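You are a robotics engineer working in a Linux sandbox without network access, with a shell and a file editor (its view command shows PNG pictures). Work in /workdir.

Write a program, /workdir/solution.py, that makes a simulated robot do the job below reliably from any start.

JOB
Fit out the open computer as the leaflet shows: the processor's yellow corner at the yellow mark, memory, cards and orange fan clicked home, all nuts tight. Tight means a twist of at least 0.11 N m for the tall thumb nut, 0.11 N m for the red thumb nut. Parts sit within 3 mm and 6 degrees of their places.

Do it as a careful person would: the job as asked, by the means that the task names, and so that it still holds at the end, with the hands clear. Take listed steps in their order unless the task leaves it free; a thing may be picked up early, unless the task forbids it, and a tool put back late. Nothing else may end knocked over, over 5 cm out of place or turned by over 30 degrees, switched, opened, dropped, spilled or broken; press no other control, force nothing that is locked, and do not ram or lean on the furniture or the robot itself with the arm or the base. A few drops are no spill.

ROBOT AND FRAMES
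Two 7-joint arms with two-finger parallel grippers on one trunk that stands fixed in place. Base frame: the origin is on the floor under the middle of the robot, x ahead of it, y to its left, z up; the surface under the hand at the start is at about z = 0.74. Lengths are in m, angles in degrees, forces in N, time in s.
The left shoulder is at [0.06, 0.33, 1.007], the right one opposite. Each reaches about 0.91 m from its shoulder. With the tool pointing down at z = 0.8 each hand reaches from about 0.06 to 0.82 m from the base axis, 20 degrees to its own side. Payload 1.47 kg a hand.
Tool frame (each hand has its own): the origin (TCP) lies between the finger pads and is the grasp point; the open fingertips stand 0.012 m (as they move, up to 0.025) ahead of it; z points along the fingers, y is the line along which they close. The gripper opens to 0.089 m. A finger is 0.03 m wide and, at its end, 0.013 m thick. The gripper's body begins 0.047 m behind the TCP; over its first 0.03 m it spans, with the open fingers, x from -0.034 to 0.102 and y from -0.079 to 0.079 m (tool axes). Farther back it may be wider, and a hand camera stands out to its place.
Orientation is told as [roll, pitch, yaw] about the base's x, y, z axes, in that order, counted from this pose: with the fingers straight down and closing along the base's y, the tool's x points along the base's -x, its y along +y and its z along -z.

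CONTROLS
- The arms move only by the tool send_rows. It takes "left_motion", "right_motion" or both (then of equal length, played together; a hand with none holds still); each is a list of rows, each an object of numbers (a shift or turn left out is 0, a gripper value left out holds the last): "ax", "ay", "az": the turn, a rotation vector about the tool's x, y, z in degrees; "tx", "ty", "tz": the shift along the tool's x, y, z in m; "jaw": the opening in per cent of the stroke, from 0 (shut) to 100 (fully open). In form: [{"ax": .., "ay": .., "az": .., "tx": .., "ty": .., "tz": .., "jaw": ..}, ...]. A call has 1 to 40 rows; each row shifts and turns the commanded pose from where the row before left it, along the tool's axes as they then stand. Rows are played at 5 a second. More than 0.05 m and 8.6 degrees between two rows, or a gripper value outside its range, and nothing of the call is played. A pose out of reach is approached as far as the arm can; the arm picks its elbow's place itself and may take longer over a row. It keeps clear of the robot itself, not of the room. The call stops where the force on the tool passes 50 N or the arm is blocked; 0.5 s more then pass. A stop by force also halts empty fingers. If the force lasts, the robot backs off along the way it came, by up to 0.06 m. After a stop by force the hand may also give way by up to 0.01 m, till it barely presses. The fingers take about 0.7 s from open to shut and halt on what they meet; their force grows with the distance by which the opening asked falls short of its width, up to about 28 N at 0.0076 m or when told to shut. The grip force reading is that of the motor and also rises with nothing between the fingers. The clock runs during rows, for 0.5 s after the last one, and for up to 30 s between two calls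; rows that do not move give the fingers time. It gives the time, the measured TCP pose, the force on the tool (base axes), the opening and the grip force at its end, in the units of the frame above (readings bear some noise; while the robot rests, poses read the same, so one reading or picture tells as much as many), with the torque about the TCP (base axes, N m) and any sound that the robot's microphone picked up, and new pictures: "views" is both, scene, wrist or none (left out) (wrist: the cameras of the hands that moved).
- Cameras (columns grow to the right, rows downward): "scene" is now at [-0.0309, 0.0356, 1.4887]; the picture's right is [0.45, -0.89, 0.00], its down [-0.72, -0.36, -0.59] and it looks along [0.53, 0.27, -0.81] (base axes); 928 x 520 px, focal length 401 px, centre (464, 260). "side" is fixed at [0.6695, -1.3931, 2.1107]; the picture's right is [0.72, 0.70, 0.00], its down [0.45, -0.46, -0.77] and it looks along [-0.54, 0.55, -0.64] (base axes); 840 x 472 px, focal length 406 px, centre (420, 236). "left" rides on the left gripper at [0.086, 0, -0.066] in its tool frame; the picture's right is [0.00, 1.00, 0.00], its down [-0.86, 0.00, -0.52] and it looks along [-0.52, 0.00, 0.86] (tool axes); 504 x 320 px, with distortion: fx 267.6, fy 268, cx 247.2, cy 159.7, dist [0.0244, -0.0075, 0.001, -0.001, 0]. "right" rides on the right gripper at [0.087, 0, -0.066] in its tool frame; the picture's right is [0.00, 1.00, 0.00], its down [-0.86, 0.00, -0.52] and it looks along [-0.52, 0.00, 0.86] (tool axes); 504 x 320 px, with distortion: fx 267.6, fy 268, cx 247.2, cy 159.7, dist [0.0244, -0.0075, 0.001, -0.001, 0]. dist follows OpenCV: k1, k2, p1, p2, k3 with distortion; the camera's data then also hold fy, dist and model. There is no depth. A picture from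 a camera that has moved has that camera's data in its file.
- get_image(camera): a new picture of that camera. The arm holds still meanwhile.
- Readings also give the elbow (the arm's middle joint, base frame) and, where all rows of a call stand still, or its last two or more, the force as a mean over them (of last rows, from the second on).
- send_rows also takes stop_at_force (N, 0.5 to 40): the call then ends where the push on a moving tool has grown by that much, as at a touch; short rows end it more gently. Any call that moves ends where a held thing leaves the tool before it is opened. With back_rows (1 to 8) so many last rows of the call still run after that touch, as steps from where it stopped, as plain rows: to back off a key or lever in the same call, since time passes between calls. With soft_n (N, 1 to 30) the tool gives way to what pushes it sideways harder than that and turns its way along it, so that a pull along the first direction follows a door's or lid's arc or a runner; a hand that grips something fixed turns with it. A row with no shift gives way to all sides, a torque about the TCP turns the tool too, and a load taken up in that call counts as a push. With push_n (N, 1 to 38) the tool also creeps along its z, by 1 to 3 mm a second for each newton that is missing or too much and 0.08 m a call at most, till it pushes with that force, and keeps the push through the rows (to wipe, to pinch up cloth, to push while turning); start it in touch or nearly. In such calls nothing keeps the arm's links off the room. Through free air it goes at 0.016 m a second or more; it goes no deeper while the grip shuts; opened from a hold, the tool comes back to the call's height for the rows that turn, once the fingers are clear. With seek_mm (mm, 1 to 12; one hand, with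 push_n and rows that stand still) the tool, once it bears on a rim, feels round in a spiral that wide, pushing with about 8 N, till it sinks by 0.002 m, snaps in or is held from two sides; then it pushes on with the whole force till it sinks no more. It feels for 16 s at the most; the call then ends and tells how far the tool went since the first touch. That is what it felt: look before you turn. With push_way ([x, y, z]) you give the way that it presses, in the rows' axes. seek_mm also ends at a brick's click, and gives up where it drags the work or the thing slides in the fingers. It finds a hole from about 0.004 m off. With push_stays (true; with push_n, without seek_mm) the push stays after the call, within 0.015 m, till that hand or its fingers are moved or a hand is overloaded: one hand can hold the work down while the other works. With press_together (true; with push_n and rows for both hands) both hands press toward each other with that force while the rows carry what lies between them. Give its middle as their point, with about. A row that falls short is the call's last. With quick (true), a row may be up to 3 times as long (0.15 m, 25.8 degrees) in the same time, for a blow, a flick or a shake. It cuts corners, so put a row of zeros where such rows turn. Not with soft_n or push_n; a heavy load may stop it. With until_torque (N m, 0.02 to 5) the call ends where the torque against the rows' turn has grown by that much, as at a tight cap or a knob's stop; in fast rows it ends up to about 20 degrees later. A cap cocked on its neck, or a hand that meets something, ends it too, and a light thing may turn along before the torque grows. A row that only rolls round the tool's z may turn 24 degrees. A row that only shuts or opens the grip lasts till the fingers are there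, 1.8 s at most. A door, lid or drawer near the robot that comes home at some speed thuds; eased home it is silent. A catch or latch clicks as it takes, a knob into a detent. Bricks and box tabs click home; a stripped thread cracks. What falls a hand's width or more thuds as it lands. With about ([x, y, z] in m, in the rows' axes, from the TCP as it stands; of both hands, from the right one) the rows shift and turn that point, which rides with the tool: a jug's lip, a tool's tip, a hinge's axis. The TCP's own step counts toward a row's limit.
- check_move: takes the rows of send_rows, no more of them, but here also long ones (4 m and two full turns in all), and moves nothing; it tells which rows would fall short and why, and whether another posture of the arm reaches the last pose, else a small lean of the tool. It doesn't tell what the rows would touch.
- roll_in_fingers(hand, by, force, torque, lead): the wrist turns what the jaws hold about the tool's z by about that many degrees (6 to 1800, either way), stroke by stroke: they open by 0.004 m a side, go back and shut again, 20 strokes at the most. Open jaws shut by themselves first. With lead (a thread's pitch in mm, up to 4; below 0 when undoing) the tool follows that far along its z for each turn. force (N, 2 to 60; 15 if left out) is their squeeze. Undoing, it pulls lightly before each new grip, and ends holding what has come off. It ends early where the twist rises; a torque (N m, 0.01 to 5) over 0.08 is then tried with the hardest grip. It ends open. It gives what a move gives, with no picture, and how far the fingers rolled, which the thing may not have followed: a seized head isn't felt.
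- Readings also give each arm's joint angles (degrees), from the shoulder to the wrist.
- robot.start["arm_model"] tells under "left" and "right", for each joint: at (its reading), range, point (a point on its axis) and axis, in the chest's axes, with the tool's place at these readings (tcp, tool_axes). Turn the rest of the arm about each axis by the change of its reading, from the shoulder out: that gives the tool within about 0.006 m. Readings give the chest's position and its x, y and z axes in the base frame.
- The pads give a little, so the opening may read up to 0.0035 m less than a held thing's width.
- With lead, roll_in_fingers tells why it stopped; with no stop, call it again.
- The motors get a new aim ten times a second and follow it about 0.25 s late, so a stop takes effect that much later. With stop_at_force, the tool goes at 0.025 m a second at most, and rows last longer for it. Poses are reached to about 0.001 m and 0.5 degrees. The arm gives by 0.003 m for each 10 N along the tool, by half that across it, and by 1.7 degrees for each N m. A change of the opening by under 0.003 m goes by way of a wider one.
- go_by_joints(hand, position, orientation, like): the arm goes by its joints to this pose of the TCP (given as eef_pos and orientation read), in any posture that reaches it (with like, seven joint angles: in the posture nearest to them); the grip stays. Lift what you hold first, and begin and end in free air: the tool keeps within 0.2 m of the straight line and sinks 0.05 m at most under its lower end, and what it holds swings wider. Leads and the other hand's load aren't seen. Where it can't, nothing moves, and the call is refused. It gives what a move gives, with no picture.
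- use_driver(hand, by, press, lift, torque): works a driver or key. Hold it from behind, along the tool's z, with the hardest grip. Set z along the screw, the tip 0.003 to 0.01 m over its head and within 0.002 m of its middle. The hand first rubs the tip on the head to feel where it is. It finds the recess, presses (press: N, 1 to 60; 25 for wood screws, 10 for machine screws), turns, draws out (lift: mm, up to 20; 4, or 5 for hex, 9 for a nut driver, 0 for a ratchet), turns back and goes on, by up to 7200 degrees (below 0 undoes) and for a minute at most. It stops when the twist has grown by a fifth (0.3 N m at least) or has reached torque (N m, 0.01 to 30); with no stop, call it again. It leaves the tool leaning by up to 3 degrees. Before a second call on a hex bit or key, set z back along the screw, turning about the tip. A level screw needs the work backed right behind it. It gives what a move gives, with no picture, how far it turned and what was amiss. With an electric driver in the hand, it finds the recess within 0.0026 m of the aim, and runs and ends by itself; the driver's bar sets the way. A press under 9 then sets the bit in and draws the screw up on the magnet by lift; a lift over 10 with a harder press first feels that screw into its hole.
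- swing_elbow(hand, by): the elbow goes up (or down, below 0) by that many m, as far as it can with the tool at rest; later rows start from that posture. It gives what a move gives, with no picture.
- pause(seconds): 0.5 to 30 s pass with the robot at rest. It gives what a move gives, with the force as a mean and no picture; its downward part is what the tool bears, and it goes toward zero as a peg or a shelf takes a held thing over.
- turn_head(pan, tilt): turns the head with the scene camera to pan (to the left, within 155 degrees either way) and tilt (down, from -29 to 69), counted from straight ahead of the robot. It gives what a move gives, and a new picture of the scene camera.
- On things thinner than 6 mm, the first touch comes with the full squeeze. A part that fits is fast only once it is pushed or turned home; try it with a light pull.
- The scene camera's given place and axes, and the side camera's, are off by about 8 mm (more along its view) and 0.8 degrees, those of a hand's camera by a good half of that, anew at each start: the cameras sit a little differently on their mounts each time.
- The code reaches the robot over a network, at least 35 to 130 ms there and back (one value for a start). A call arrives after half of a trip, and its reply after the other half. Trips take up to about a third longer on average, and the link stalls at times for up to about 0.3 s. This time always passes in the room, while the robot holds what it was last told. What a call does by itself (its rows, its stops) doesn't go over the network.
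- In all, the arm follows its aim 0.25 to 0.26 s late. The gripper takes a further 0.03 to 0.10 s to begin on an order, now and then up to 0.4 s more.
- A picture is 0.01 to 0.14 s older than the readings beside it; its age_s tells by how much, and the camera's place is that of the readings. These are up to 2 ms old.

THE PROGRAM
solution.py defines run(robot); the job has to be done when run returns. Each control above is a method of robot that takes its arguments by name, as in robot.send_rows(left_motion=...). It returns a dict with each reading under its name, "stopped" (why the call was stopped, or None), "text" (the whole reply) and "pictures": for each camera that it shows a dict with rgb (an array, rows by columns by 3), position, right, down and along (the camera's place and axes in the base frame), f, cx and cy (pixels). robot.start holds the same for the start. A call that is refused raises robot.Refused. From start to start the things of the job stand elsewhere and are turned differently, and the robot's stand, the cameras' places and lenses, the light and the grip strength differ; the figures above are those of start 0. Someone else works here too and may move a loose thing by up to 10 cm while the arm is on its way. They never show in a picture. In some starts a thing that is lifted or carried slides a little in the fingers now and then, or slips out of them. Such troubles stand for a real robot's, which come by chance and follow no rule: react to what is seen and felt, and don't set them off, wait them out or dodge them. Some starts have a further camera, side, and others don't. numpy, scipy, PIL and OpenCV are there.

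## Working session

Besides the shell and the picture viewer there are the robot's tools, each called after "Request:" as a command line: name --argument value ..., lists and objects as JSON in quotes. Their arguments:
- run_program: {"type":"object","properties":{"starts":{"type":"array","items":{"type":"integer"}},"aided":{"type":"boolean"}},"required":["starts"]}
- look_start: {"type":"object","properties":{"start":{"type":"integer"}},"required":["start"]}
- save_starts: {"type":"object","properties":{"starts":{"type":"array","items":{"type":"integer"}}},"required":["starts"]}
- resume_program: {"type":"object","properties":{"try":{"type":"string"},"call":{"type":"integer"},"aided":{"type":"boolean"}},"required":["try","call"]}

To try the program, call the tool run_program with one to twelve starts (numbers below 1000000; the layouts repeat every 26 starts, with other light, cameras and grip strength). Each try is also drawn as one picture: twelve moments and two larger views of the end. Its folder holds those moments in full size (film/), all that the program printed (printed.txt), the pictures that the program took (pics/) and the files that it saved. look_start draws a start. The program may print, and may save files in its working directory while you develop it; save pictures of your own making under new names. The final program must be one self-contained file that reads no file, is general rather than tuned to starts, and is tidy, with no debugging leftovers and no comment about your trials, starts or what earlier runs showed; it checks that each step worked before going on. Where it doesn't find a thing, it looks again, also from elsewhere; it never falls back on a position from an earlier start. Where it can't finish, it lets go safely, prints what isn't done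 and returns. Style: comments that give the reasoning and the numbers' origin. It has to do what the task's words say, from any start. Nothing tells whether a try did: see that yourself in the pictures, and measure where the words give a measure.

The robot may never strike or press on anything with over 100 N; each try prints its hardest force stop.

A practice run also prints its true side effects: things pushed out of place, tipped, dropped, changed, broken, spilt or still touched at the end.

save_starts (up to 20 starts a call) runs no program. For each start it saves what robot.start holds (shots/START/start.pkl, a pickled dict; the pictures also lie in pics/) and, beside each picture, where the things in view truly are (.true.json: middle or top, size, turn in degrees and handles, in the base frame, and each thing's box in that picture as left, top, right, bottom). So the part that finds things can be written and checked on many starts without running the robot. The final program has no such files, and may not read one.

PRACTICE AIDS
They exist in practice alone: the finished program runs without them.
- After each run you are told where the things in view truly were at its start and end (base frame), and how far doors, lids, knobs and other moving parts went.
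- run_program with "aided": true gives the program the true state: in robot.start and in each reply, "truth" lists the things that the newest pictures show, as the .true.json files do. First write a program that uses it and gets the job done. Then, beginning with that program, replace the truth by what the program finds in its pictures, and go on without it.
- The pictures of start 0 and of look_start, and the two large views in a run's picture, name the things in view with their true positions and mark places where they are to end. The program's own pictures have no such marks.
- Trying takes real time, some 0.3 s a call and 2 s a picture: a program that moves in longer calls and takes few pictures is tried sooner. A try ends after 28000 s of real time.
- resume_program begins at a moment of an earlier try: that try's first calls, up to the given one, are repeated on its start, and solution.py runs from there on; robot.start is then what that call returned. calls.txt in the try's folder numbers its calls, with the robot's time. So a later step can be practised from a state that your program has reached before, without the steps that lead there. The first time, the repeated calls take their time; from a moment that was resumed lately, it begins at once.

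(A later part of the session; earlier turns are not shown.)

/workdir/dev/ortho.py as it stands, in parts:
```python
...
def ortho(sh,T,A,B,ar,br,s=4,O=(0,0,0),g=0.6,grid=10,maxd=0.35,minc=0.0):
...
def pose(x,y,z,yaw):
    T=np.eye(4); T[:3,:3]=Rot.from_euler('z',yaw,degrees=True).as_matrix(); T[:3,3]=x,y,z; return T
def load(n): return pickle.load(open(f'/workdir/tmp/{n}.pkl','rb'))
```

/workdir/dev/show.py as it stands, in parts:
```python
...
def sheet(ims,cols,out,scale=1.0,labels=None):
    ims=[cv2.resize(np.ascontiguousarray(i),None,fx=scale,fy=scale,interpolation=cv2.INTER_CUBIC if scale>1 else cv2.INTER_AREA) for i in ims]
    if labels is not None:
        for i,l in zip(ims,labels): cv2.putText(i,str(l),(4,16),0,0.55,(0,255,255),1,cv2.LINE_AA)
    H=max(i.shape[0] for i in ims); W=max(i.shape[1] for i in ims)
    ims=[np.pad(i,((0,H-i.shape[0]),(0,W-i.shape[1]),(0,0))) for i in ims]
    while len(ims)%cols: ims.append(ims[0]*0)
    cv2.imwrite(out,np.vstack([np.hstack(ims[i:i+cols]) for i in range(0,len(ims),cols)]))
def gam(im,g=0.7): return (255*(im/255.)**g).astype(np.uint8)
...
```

View /workdir/tmp/d.png

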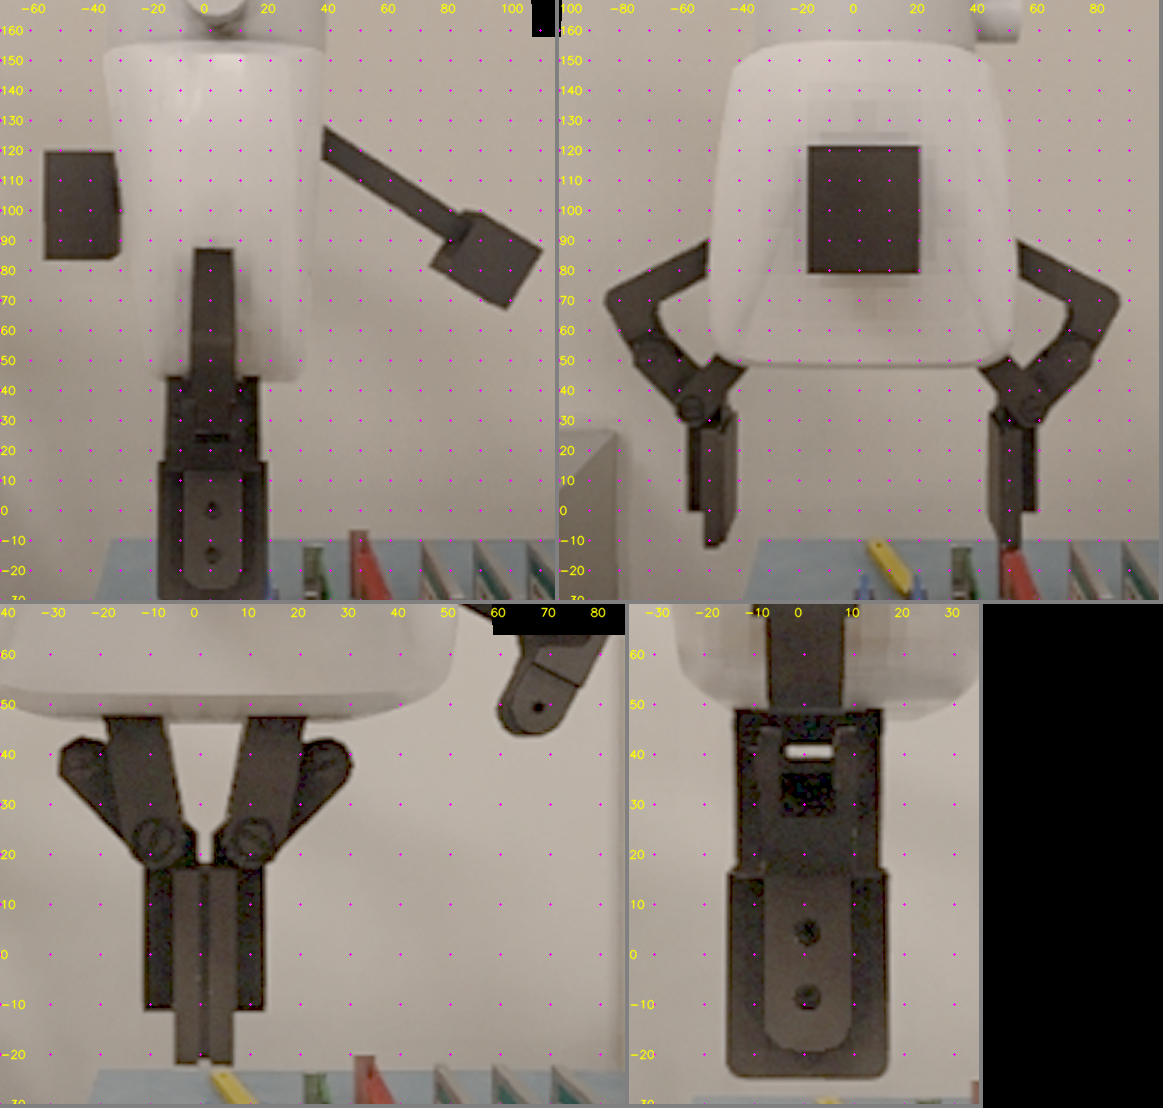

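```bash
cd /workdir; ls; ls dev; wc -l dev/*.py; cat solution.py
```

```text
dev
pics
runs
shots
solution.py
start0
tmp
__pycache__
arm0.pkl
ba.py
base0.py
kin0.py
ortho.py
rec.py
show.py
t1.py
t2.py
t3.py
tomo.py
   89 dev/ba.py
   33 dev/base0.py
   46 dev/kin0.py
   28 dev/ortho.py
   63 dev/rec.py
   14 dev/show.py
   13 dev/t1.py
   13 dev/t2.py
   12 dev/t3.py
   51 dev/tomo.py
  362 total
import sys; sys.path.insert(0,'/workdir/dev')
from rec import *
def run(robot):
    b=Rec(robot)
    b.goj('right',[0.40,-0.2,1.05],[0,0,90])
    b.goj('left',[0.4,0.25,1.0],[0,0,90])
    def aim(T,yaw,pitch,d):
        R=ori2R([0,pitch,yaw]); al=R@CAMR[:,2]-0.1*R@CAMR[:,1]; al/=np.linalg.norm(al)
        return np.array(T)-al*d-R@CAMP,R
    b.goj('right',*aim([0.4,0.25,1.06],90,-55,0.3))
    for yaw in (90,135,180,270):
        b.goj('left',[0.4,0.25,1.0],[0,0,yaw]); b.snap('right')
    b.goj('right',*aim([0.4,0.25,1.01],90,-55,0.17))
    for yaw in (270,180):
        b.goj('left',[0.4,0.25,1.0],[0,0,yaw])
        for jaw in (100,45,0):
            b.move('left',*b.cmd['left'],jaw=jaw); b.snap('right'); b.snap('left')
    b.goj('right',[0.40,-0.2,1.05],[0,0,90])
    b.move('left',*b.cmd['left'],jaw=100)
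    b.goj('left',[0.5,0.4,1.05],[0,-35,0])
    for x,z in ((0.775,1.02),(0.745,0.955),(0.70,0.885)):
        for y in (0.52,0.42,0.32):
            if z<0.9 and y>0.5: continue
            b.move('left',[x-0.05,y,z+0.02],[0,-35,0]); b.move('left',[x,y,z],[0,-35,0],stop_at_force=4); b.snap('left')
            if b.last['stopped']: b.cmd['left']=B.pose(b,'left')
            b.move('left',[x-0.05,y,z+0.02],[0,-35,0])
    b.save()
```

```bash
cd /workdir/dev; cat base0.py kin0.py rec.py show.py ortho.py
```

```text
import numpy as np, time, os, sys, pickle
from scipy.spatial.transform import Rotation as Rot
R0=np.diag([-1.,1,-1])
def ori2R(o): return Rot.from_euler('xyz',o,degrees=True).as_matrix()@R0
def R2ori(R): return Rot.from_matrix(R@R0).as_euler('xyz',degrees=True)
class B:
    def __init__(s,robot):
        s.r=robot; s.last=robot.start
    def pose(s,h): return np.array(s.last[h+'_eef_pos']),ori2R(s.last[h+'_orientation'])
    def rows(s,h,p,R,step=0.04,ang=8,jaw=None):
        p0,Ra=s.pose(h)
        rv=Rot.from_matrix(Ra.T@R).as_rotvec()
        n=int(max(1,np.ceil(np.linalg.norm(p-p0)/step),np.ceil(np.degrees(np.linalg.norm(rv))/ang)))
        out=[];Rc=Ra
        for i in range(n):
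            t=Rc.T@((p-p0)/n); a=np.degrees(rv/n)
            row=dict(tx=t[0],ty=t[1],tz=t[2],ax=a[0],ay=a[1],az=a[2])
            if jaw is not None: row['jaw']=jaw
            out.append({k:float(v) for k,v in row.items()})
            Rc=Rc@Rot.from_rotvec(rv/n).as_matrix()
        return out
    def move(s,h,p,o,step=0.04,jaw=None,**kw):
        R=ori2R(o) if np.ndim(o)==1 else o
        t=time.time()
        rows=s.rows(h,np.array(p,float),R,step,jaw=jaw)
        for i in range(0,len(rows),40):
            s.last=s.r.send_rows(**{h+'_motion':rows[i:i+40]},**kw)
        print('move',h,np.round(p,4),np.round(R2ori(R),1),'->',s.last[h+'_eef_pos'],s.last[h+'_orientation'],s.last['stopped'],s.last[h+'_joint angles'],len(rows),'rows t',s.last['time_s'],'real',round(time.time()-t,2))
        return s.last
    def pic(s,c):
        t=time.time()
        r=s.r.get_image(camera=c); print('pic',round(time.time()-t,2))
        return r
import numpy as np, pickle
from scipy.spatial.transform import Rotation as Rot
R0=np.diag([-1.,1,-1])
def ori2R(o): return Rot.from_euler('xyz',o,degrees=True).as_matrix()@R0
def rod(a,t):
    K=np.array([[0,-a[2],a[1]],[a[2],0,-a[0]],[-a[1],a[0],0]])
    return np.eye(3)+np.sin(t)*K+(1-np.cos(t))*K@K
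class Arm:
    def __init__(s,m,chest=np.array([0,0,1.0066])):
        s.at=np.radians(m['at']); s.rng=np.radians(m['range']); s.pt=np.array(m['point'])+chest; s.ax=np.array(m['axis']); s.ax/=np.linalg.norm(s.ax,axis=1)[:,None]
        s.tcp=np.array(m['tcp'])+chest; s.R=np.array(m['tool_axes']).T
    def fk(s,q):
        R=np.eye(3);t=np.zeros(3);P=[];A=[]
        for i in range(7):
            P.append(R@s.pt[i]+t);A.append(R@s.ax[i])
            Ri=rod(s.ax[i],q[i]-s.at[i])
            t=t+R@(s.pt[i]-Ri@s.pt[i]);R=R@Ri
        return R@s.tcp+t,R@s.R,np.array(P),np.array(A)
    def ik(s,p,R,q,it=60):
        q=q.copy()
        for i in range(it):
            t,Rc,P,A=s.fk(q)
            e=np.r_[p-t,0.3*Rot.from_matrix(R@Rc.T).as_rotvec()]
            if np.linalg.norm(e)<2e-4: return q,True
            J=np.vstack([np.cross(A,t-P).T,0.3*A.T])
            dq=J.T@np.linalg.solve(J@J.T+1e-4*np.eye(6),e)
            dq*=min(1,0.3/np.abs(dq).max())
            q=np.clip(q+dq,s.rng[:,0],s.rng[:,1])
        return q,False
if __name__=='__main__':
    m=pickle.load(open('dev/arm0.pkl','rb'))
    for h in m:
        a=Arm(m[h])
        t,R,P,A=a.fk(np.zeros(7)); print(h,np.round(t,4),np.round(R,3),np.round(P,4),np.round(A,3),sep='\n')
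    a=Arm(m['left'])
    for q,p in (([-145.9, -22.8, 122.8, 113.5, 41.0, 40.3, 133.4],[0.6184, 0.5022, 0.9201]),([-59.2, -1.6, 53.2, 136.0, 25.1, 10.9, 151.0],[0.5987, 0.4, 0.9479])):
        print(a.fk(np.radians(q))[0]-p)
    a=Arm(m['right'])
    for z in (0.75,0.8,0.85,0.9):
      for tilt in (0,10,20,30,45):
        q=a.at.copy(); q[0]=0
        for r in np.arange(0.5,1.0,0.005):
            q2,ok=a.ik(np.array([0.06+r,-0.33,z]),ori2R([0,-tilt,0]),q)
            if not ok: break
            q=q2
        print(z,tilt,round(r,3),np.round(np.degrees(q)))
import sys; sys.path.insert(0,'/workdir/dev')
from base0 import *
from kin0 import Arm
CAMP=np.array([0.0865,0,-0.066]); TILT=np.radians(31.1)
CAMR=np.array([[0,1,0],[-np.cos(TILT),0,-np.sin(TILT)],[-np.sin(TILT),0,np.cos(TILT)]]).T
LOG=open('log.txt','w') if os.path.exists('printed.txt') else sys.stdout
def log(*a): print(*a,file=LOG,flush=True)
class Rec(B):
    def __init__(s,robot):
        super().__init__(robot); s.shots=[]; s.arm={h:Arm(robot.start['arm_model'][h]) for h in('left','right')}
        s.cmd={h:B.pose(s,h) for h in ('left','right')}
    def pose(s,h): return s.cmd[h]
    def rep(s,what,h,t0):
        p,R=B.pose(s,h); pc,Rc=s.cmd[h]
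        log(what,h,np.round(pc,4),np.round(R2ori(Rc),1),'err',np.round((p-pc)*1e3,1),np.round(np.degrees(Rot.from_matrix(R@Rc.T).as_rotvec()),1),'F',s.last[h+'_force'],'w',s.last[h+'_width'],s.last['stopped'],'dt',round(s.last['time_s']-t0,1))
    def move(s,h,p,o,step=0.04,jaw=None,**kw):
        R=ori2R(o) if np.ndim(o)==1 else o; t0=s.last['time_s']
        rows=s.rows(h,np.array(p,float),R,step,jaw=jaw)
        for i in range(0,len(rows),40):
            s.last=s.r.send_rows(**{h+'_motion':rows[i:i+40]},**kw)
        s.cmd[h]=(np.array(p,float),R); s.rep('move',h,t0)
        return s.last
    def snap(s,h,tag=''):
        r=s.r.get_image(camera=h)
        p=dict(r['pictures'][h]); p['hand']=h; p['tcp']=s.last[h+'_eef_pos']; p['ori']=s.last[h+'_orientation']; p['truth']=r.get('truth'); p['tag']=tag; p['q']=s.last[h+'_joint angles']; p['width']=s.last[h+'_width']
        p['cmd']=s.cmd[h]; p['cmds']=dict(s.cmd); p['last']={k:v for k,v in s.last.items() if k not in('pictures','truth')}
        s.shots.append(p)
    def save(s): pickle.dump(s.shots,open('shots.pkl','wb'))
    def best_q(s,h,p,R):
        a=s.arm[h]; q0=np.radians(s.last[h+'_joint angles']); best=None
        sg=-1 if h=='left' else 1
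        az=np.arctan2(p[1]-a.pt[0][1],p[0]-a.pt[0][0])
        for j3 in (0,-0.6,0.6):
          for j7 in (-2.4,0,2.4):
            q,ok=a.ik(p,R,np.array([sg*az-j3*0.8,0.3,j3,1.6,0,1.2,j7]),40)
            if ok:
                c=np.abs(q-q0).max()*0.3+abs(q[2])+abs(q[4])*0.5+3*max(0,abs(q[6])-2.9)
                if best is None or c<best[0]: best=(c,q)
        return None if best is None else best[1]
    def goj(s,h,p,R):
        if np.ndim(R)==1: R=ori2R(R)
        p=np.array(p,float); q=s.best_q(h,p,R)
        if q is None: log('unreachable',p); return False
        t0=s.last['time_s']
        try: s.last=s.r.go_by_joints(hand=h,position=[float(x) for x in p],orientation=[float(x) for x in R2ori(R)],like=[float(x) for x in np.degrees(q)])
        except s.r.Refused as e: log('refused',p,R2ori(R),e); return False
        s.cmd[h]=(p,R); s.rep('goj',h,t0)
        return True
    def view(s,h,T,yaw,pitch,d,zmin=0.86,tag='',n=1):
        R=ori2R([0,pitch,yaw]); al=R@CAMR[:,2]+0.15*(-R@CAMR[:,1]); al/=np.linalg.norm(al)
        while True:
            p=np.array(T)-al*d-R@CAMP
            if (p+R[:,2]*0.02)[2]>=zmin: break
            d+=0.005
        if s.best_q(h,p,R) is None: log('skip',p); return
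        p0,Rc=s.pose(h)
        if Rot.from_matrix(Rc.T@R).magnitude()>0.6 or np.linalg.norm(p-p0)>0.09 and min(p[2],p0[2])<0.86:
            if p0[2]<0.93: s.move(h,[p0[0],p0[1],0.93],Rc)
            if not s.goj(h,[p[0],p[1],max(p[2],0.93)],R): return
        if np.linalg.norm(s.pose(h)[0]-p)>0.0001: s.move(h,p,R,stop_at_force=None) if False else s.move(h,p,R)
        for i in range(n): s.snap(h,tag)
def th(robot,name):
    return [t for t in robot.start['truth'] if t['name']==name]
import pickle,cv2,numpy as np,sys
def sheet(ims,cols,out,scale=1.0,labels=None):
    ims=[cv2.resize(np.ascontiguousarray(i),None,fx=scale,fy=scale,interpolation=cv2.INTER_CUBIC if scale>1 else cv2.INTER_AREA) for i in ims]
    if labels is not None:
        for i,l in zip(ims,labels): cv2.putText(i,str(l),(4,16),0,0.55,(0,255,255),1,cv2.LINE_AA)
    H=max(i.shape[0] for i in ims); W=max(i.shape[1] for i in ims)
    ims=[np.pad(i,((0,H-i.shape[0]),(0,W-i.shape[1]),(0,0))) for i in ims]
    while len(ims)%cols: ims.append(ims[0]*0)
    cv2.imwrite(out,np.vstack([np.hstack(ims[i:i+cols]) for i in range(0,len(ims),cols)]))
def gam(im,g=0.7): return (255*(im/255.)**g).astype(np.uint8)
if __name__=='__main__':
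    sh=pickle.load(open(sys.argv[1]+'/shots.pkl','rb'))
    idx=eval(sys.argv[2]); cols=int(sys.argv[3]); sc=float(sys.argv[4])
    sheet([gam(sh[i]['rgb'][::-1,::-1,::-1]) for i in idx],cols,'/workdir/tmp/a.png',sc,list(idx))
import pickle,cv2,numpy as np
from scipy.spatial.transform import Rotation as Rot
def proj(p,X):
    c=(X-p['P'])@p['R']; x=c[...,0]/c[...,2]; y=c[...,1]/c[...,2]; k=p['dist']; r2=np.minimum(x*x+y*y,3); d=1+k[0]*r2+k[1]*r2*r2
    return np.stack([(x*d+2*k[2]*x*y+k[3]*(r2+2*x*x))*p['f']+p['cx'],(y*d+k[2]*(r2+2*y*y)+2*k[3]*x*y)*p['fy']+p['cy']],-1),c[...,2]
def ortho(sh,T,A,B,ar,br,s=4,O=(0,0,0),g=0.6,grid=10,maxd=0.35,minc=0.0):
    a=np.arange(ar[0]*s,ar[1]*s)/s; b=np.arange(br[1]*s,br[0]*s,-1)/s
    X=(np.array(O)+a[None,:,None]*np.array(A)+b[:,None,None]*np.array(B))/1e3@T[:3,:3].T+T[:3,3]
    n=T[:3,:3]@np.cross(A,B)
    L=[]
    for p in sh:
        uv,z=proj(p,X); u,v=uv[...,0],uv[...,1]
        ok=(z>0.02)&(z<maxd)&(u>0)&(u<503)&(v>0)&(v<319)&~((v>222)&((u<150)|(u>340)))
        d=p['P']-X[len(b)//2,len(a)//2]
        if d@n/np.linalg.norm(d)<minc or ok.mean()<0.02: continue
        im=cv2.remap(p['rgb'],u.astype(np.float32),v.astype(np.float32),cv2.INTER_CUBIC).astype(np.float16); im[~ok]=np.nan; L.append(im)
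    L=np.array(L); L.sort(axis=0); cnt=(~np.isnan(L[...,0])).sum(0)
    m=np.take_along_axis(L,np.maximum((cnt-1)//2,0)[None,...,None].repeat(3,-1),0)[0]/2+np.take_along_axis(L,np.minimum(cnt//2,len(L)-1)[None,...,None].repeat(3,-1),0)[0]/2
    im=(255*(np.clip(np.nan_to_num(m.astype(np.float32)),0,255)/255)**g).astype(np.uint8)[...,::-1].copy()
    for x in range(int(np.ceil(ar[0]/grid))*grid,ar[1],grid):
        for y in range(int(np.ceil(br[0]/grid))*grid,br[1],grid):
            cv2.circle(im,(int((x-ar[0])*s),int((br[1]-y)*s)),1,(255,0,255),-1)
        if s*grid>=34 or x%(2*grid)==0: cv2.putText(im,str(x),(int((x-ar[0])*s)-10,12),0,0.38,(0,255,255),1,cv2.LINE_AA)
    for y in range(int(np.ceil(br[0]/grid))*grid,br[1],grid): cv2.putText(im,str(y),(0,int((br[1]-y)*s)+4),0,0.38,(0,255,255),1,cv2.LINE_AA)
    return im
def pose(x,y,z,yaw):
    T=np.eye(4); T[:3,:3]=Rot.from_euler('z',yaw,degrees=True).as_matrix(); T[:3,3]=x,y,z; return T
def load(n): return pickle.load(open(f'/workdir/tmp/{n}.pkl','rb'))
```

```bash
cd /workdir; ls runs shots tmp | head -100; ls shots/9; ls shots/9/pics; cat shots/9/pics/*scene*.true.json | head -50
```

```text
runs:
003_start5
004_start0
006_start11
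006_start15
006_start21
006_start25
007_start11
007_start22
007_start25
008_start22
009_start22
010_start11

shots:
0
1
10
1002
11
12
13
14
15
16
17
18
19
2
20
21
22
23
24
25
26
260002
27
28
3
4
5
52
54
6
7
8
9

tmp:
006_start11_left.pkl
006_start15_left.pkl
006_start21_left.pkl
006_start25_left.pkl
007_start11_left.pkl
007_start22_left.pkl
007_start22_right.pkl
007_start25_left.pkl
a.png
b.png
c.png
d.png
w0.png
w1.png
w2.png
pics
start.pkl
000_left.json
000_left.png
000_left.true.json
000_right.json
000_right.png
000_right.true.json
000_scene.json
000_scene.png
000_scene.true.json
000_side.json
000_side.png
000_side.true.json
{"time_s": 0.0, "things": [{"name": "open computer case", "centre": [0.514, 0.287, 0.787], "size": [0.331, 0.27, 0.094], "yaw": -84.0, "tilt": 0, "foot_top_z": [0.74, 0.834], "box": [360, 192, 527, 321]}, {"name": "processor", "centre": [0.655, -0.022, 0.742], "size": [0.038, 0.038, 0.005], "yaw": -168.0, "tilt": 0, "foot_top_z": [0.74, 0.744], "box": [575, 250, 590, 262]}, {"name": "heat sink", "centre": [0.592, 0.045, 0.757], "size": [0.12, 0.054, 0.035], "yaw": -3.0, "tilt": 0, "foot_top_z": [0.74, 0.775], "box": [538, 247, 567, 285]}, {"name": "disk drive", "centre": [0.62, 0.585, 0.787], "size": [0.1, 0.01, 0.07], "yaw": -93.0, "tilt": 0, "foot_top_z": [0.752, 0.822], "box": [347, 175, 383, 202]}, {"name": "disk drive", "centre": [0.662, 0.583, 0.787], "size": [0.1, 0.01, 0.07], "yaw": -93.0, "tilt": 0, "foot_top_z": [0.752, 0.822], "box": [368, 170, 391, 193]}, {"name": "disk drive", "centre": [0.704, 0.581, 0.787], "size": [0.1, 0.01, 0.07], "yaw": -93.0, "tilt": 0, "foot_top_z": [0.752, 0.822], "box": [367, 160, 398, 184]}, {"name": "clamp bar", "centre": [0.388, 0.628, 0.745], "size": [0.12, 0.018, 0.01], "yaw": -101.0, "tilt": 0, "foot_top_z":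 [0.74, 0.75], "box": [287, 243, 326, 269]}, {"name": "case fan", "centre": [0.457, 0.076, 0.77], "size": [0.025, 0.06, 0.06], "yaw": -98.0, "tilt": 0, "foot_top_z": [0.74, 0.8], "box": [514, 281, 538, 317]}, {"name": "case fan", "centre": [0.412, 0.022, 0.77], "size": [0.025, 0.06, 0.06], "yaw": -87.0, "tilt": 0, "foot_top_z": [0.74, 0.8], "box": [534, 304, 554, 343]}, {"name": "power supply", "centre": [0.446, -0.075, 0.781], "size": [0.15, 0.04, 0.082], "yaw": 146.0, "tilt": 0, "foot_top_z": [0.74, 0.821], "box": [557, 290, 631, 357]}, {"name": "tall thumb nut", "centre": [0.714, 0.067, 0.763], "size": [0.018, 0.018, 0.047], "yaw": -153.0, "tilt": 0, "foot_top_z": [0.74, 0.787]}, {"name": "tall thumb nut", "centre": [0.807, 0.046, 0.773], "size": [0.018, 0.018, 0.047], "yaw": -159.0, "tilt": 0, "foot_top_z": [0.75, 0.797]}, {"name": "orange fan", "centre": [0.602, -0.045, 0.749], "size": [0.06, 0.06, 0.019], "yaw": -61.0, "tilt": 0, "foot_top_z": [0.74, 0.759], "box": [572, 261, 605, 286]}, {"name": "memory stick", "centre": [0.452, 0.594, 0.768], "size": [0.006, 0.133, 0.033], "yaw": -3.0, "tilt": 0, "foot_top_z": [0.752, 0.785], "box": [306, 223, 352, 247]}, {"name": "memory stick", "centre": [0.494, 0.592, 0.768], "size": [0.006, 0.133, 0.033], "yaw": -3.0, "tilt": 0, "foot_top_z": [0.752, 0.785], "box": [317, 212, 362, 236]}, {"name": "graphics card", "centre": [0.572, 0.596, 0.784], "size": [0.146, 0.017, 0.064], "yaw": -93.0, "tilt": 0, "foot_top_z": [0.752, 0.816], "box": [326, 183, 379, 215]}]}
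```

Request:
look_start --start 9

```text
time_s: 0.0
left_eef_pos: [0.3494, 0.4055, 1.1007]
left_orientation: [0.1, 0.0, 0.0]
left_force: [0.4, -0.7, 0.6]
left_ft_torque: [0.0, -0.03, 0.02]
left_width: 0.0888
left_finger_force: 0.1
left_joint angles: [-38.3, -36.4, 16.0, 125.7, 9.4, 89.6, 154.6]
left_elbow: [-0.034, 0.2358, 1.2734]
right_eef_pos: [0.3878, 0.0539, 1.0778]
right_orientation: [-0.1, 0.1, 0.0]
right_force: [-0.2, 0.2, 0.2]
right_ft_torque: [-0.05, 0.0, 0.02]
right_width: 0.0887
right_finger_force: 0.1
right_joint angles: [45.1, 5.3, 4.7, 92.4, -0.4, 82.3, -130.2]
right_elbow: [0.1127, -0.2702, 1.2943]
chest position: [0.0001, 0.0004, 1.0067]
chest axes: [[1.0, 0.0004, 0.0], [-0.0004, 1.0, 0.0], [0.0, 0.0, 1.0]]
head pan, tilt: [21.7, 52.2]
pictures: runs/011_start9/pics/000_scene.png, runs/011_start9/pics/000_right.png, runs/011_start9/pics/000_left.png, runs/011_start9/pics/000_side.png
```

View /workdir/runs/011_start9/pics/000_scene.png

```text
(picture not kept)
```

```bash
cd /workdir; python dev/show.py runs/007_start22 "[0]" 1 1 ; python - <<'E'
import pickle,sys
sys.path.insert(0,'dev')
from ortho import *
sh=load('007_start22_left')
T=pose(0.425,0.239,0.7447,-90)
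import json,glob
for f in glob.glob('shots/22/pics/*.true.json'):
    for t in json.load(open(f))['things']:
        if 'case' in t['name'] and 'open' in t['name']: print(t)
E
```

```text
{'name': 'open computer case', 'centre': [0.425, 0.239, 0.787], 'size': [0.331, 0.27, 0.094], 'yaw': -90.0, 'tilt': 0, 'foot_top_z': [0.74, 0.834], 'box': [657, 194, 725, 234]}
{'name': 'open computer case', 'centre': [0.425, 0.239, 0.787], 'size': [0.331, 0.27, 0.094], 'yaw': -90.0, 'tilt': 0, 'foot_top_z': [0.74, 0.834], 'box': [391, 297, 490, 404]}
{'name': 'open computer case', 'centre': [0.425, 0.239, 0.787], 'size': [0.331, 0.27, 0.094], 'yaw': -90.0, 'tilt': 0, 'foot_top_z': [0.74, 0.834], 'box': [266, -4, 506, 187]}
{'name': 'open computer case', 'centre': [0.425, 0.239, 0.787], 'size': [0.331, 0.27, 0.094], 'yaw': -90.0, 'tilt': 0, 'foot_top_z': [0.74, 0.834], 'box': [-13, -5, 194, 185]}
```

```bash
cd /workdir; python - <<'E'
import pickle,sys
sys.path.insert(0,'dev')
from ortho import *
from show import *
sh=load('007_start22_left')
print(len(sh))
T=pose(0.425,0.239,0.7447,-90)
im=ortho(sh,T,(1,0,0),(0,1,0),(-175,175),(-145,145),s=4,O=(0,0,16),minc=0.6)
cv2.imwrite('tmp/a.png',im)
idx=list(range(0,len(sh),max(1,len(sh)//12)))[:12]
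sheet([gam(sh[i]['rgb'][::-1,::-1,::-1]) for i in idx],3,'tmp/b.png',1,idx)
E
```

```text
27
```

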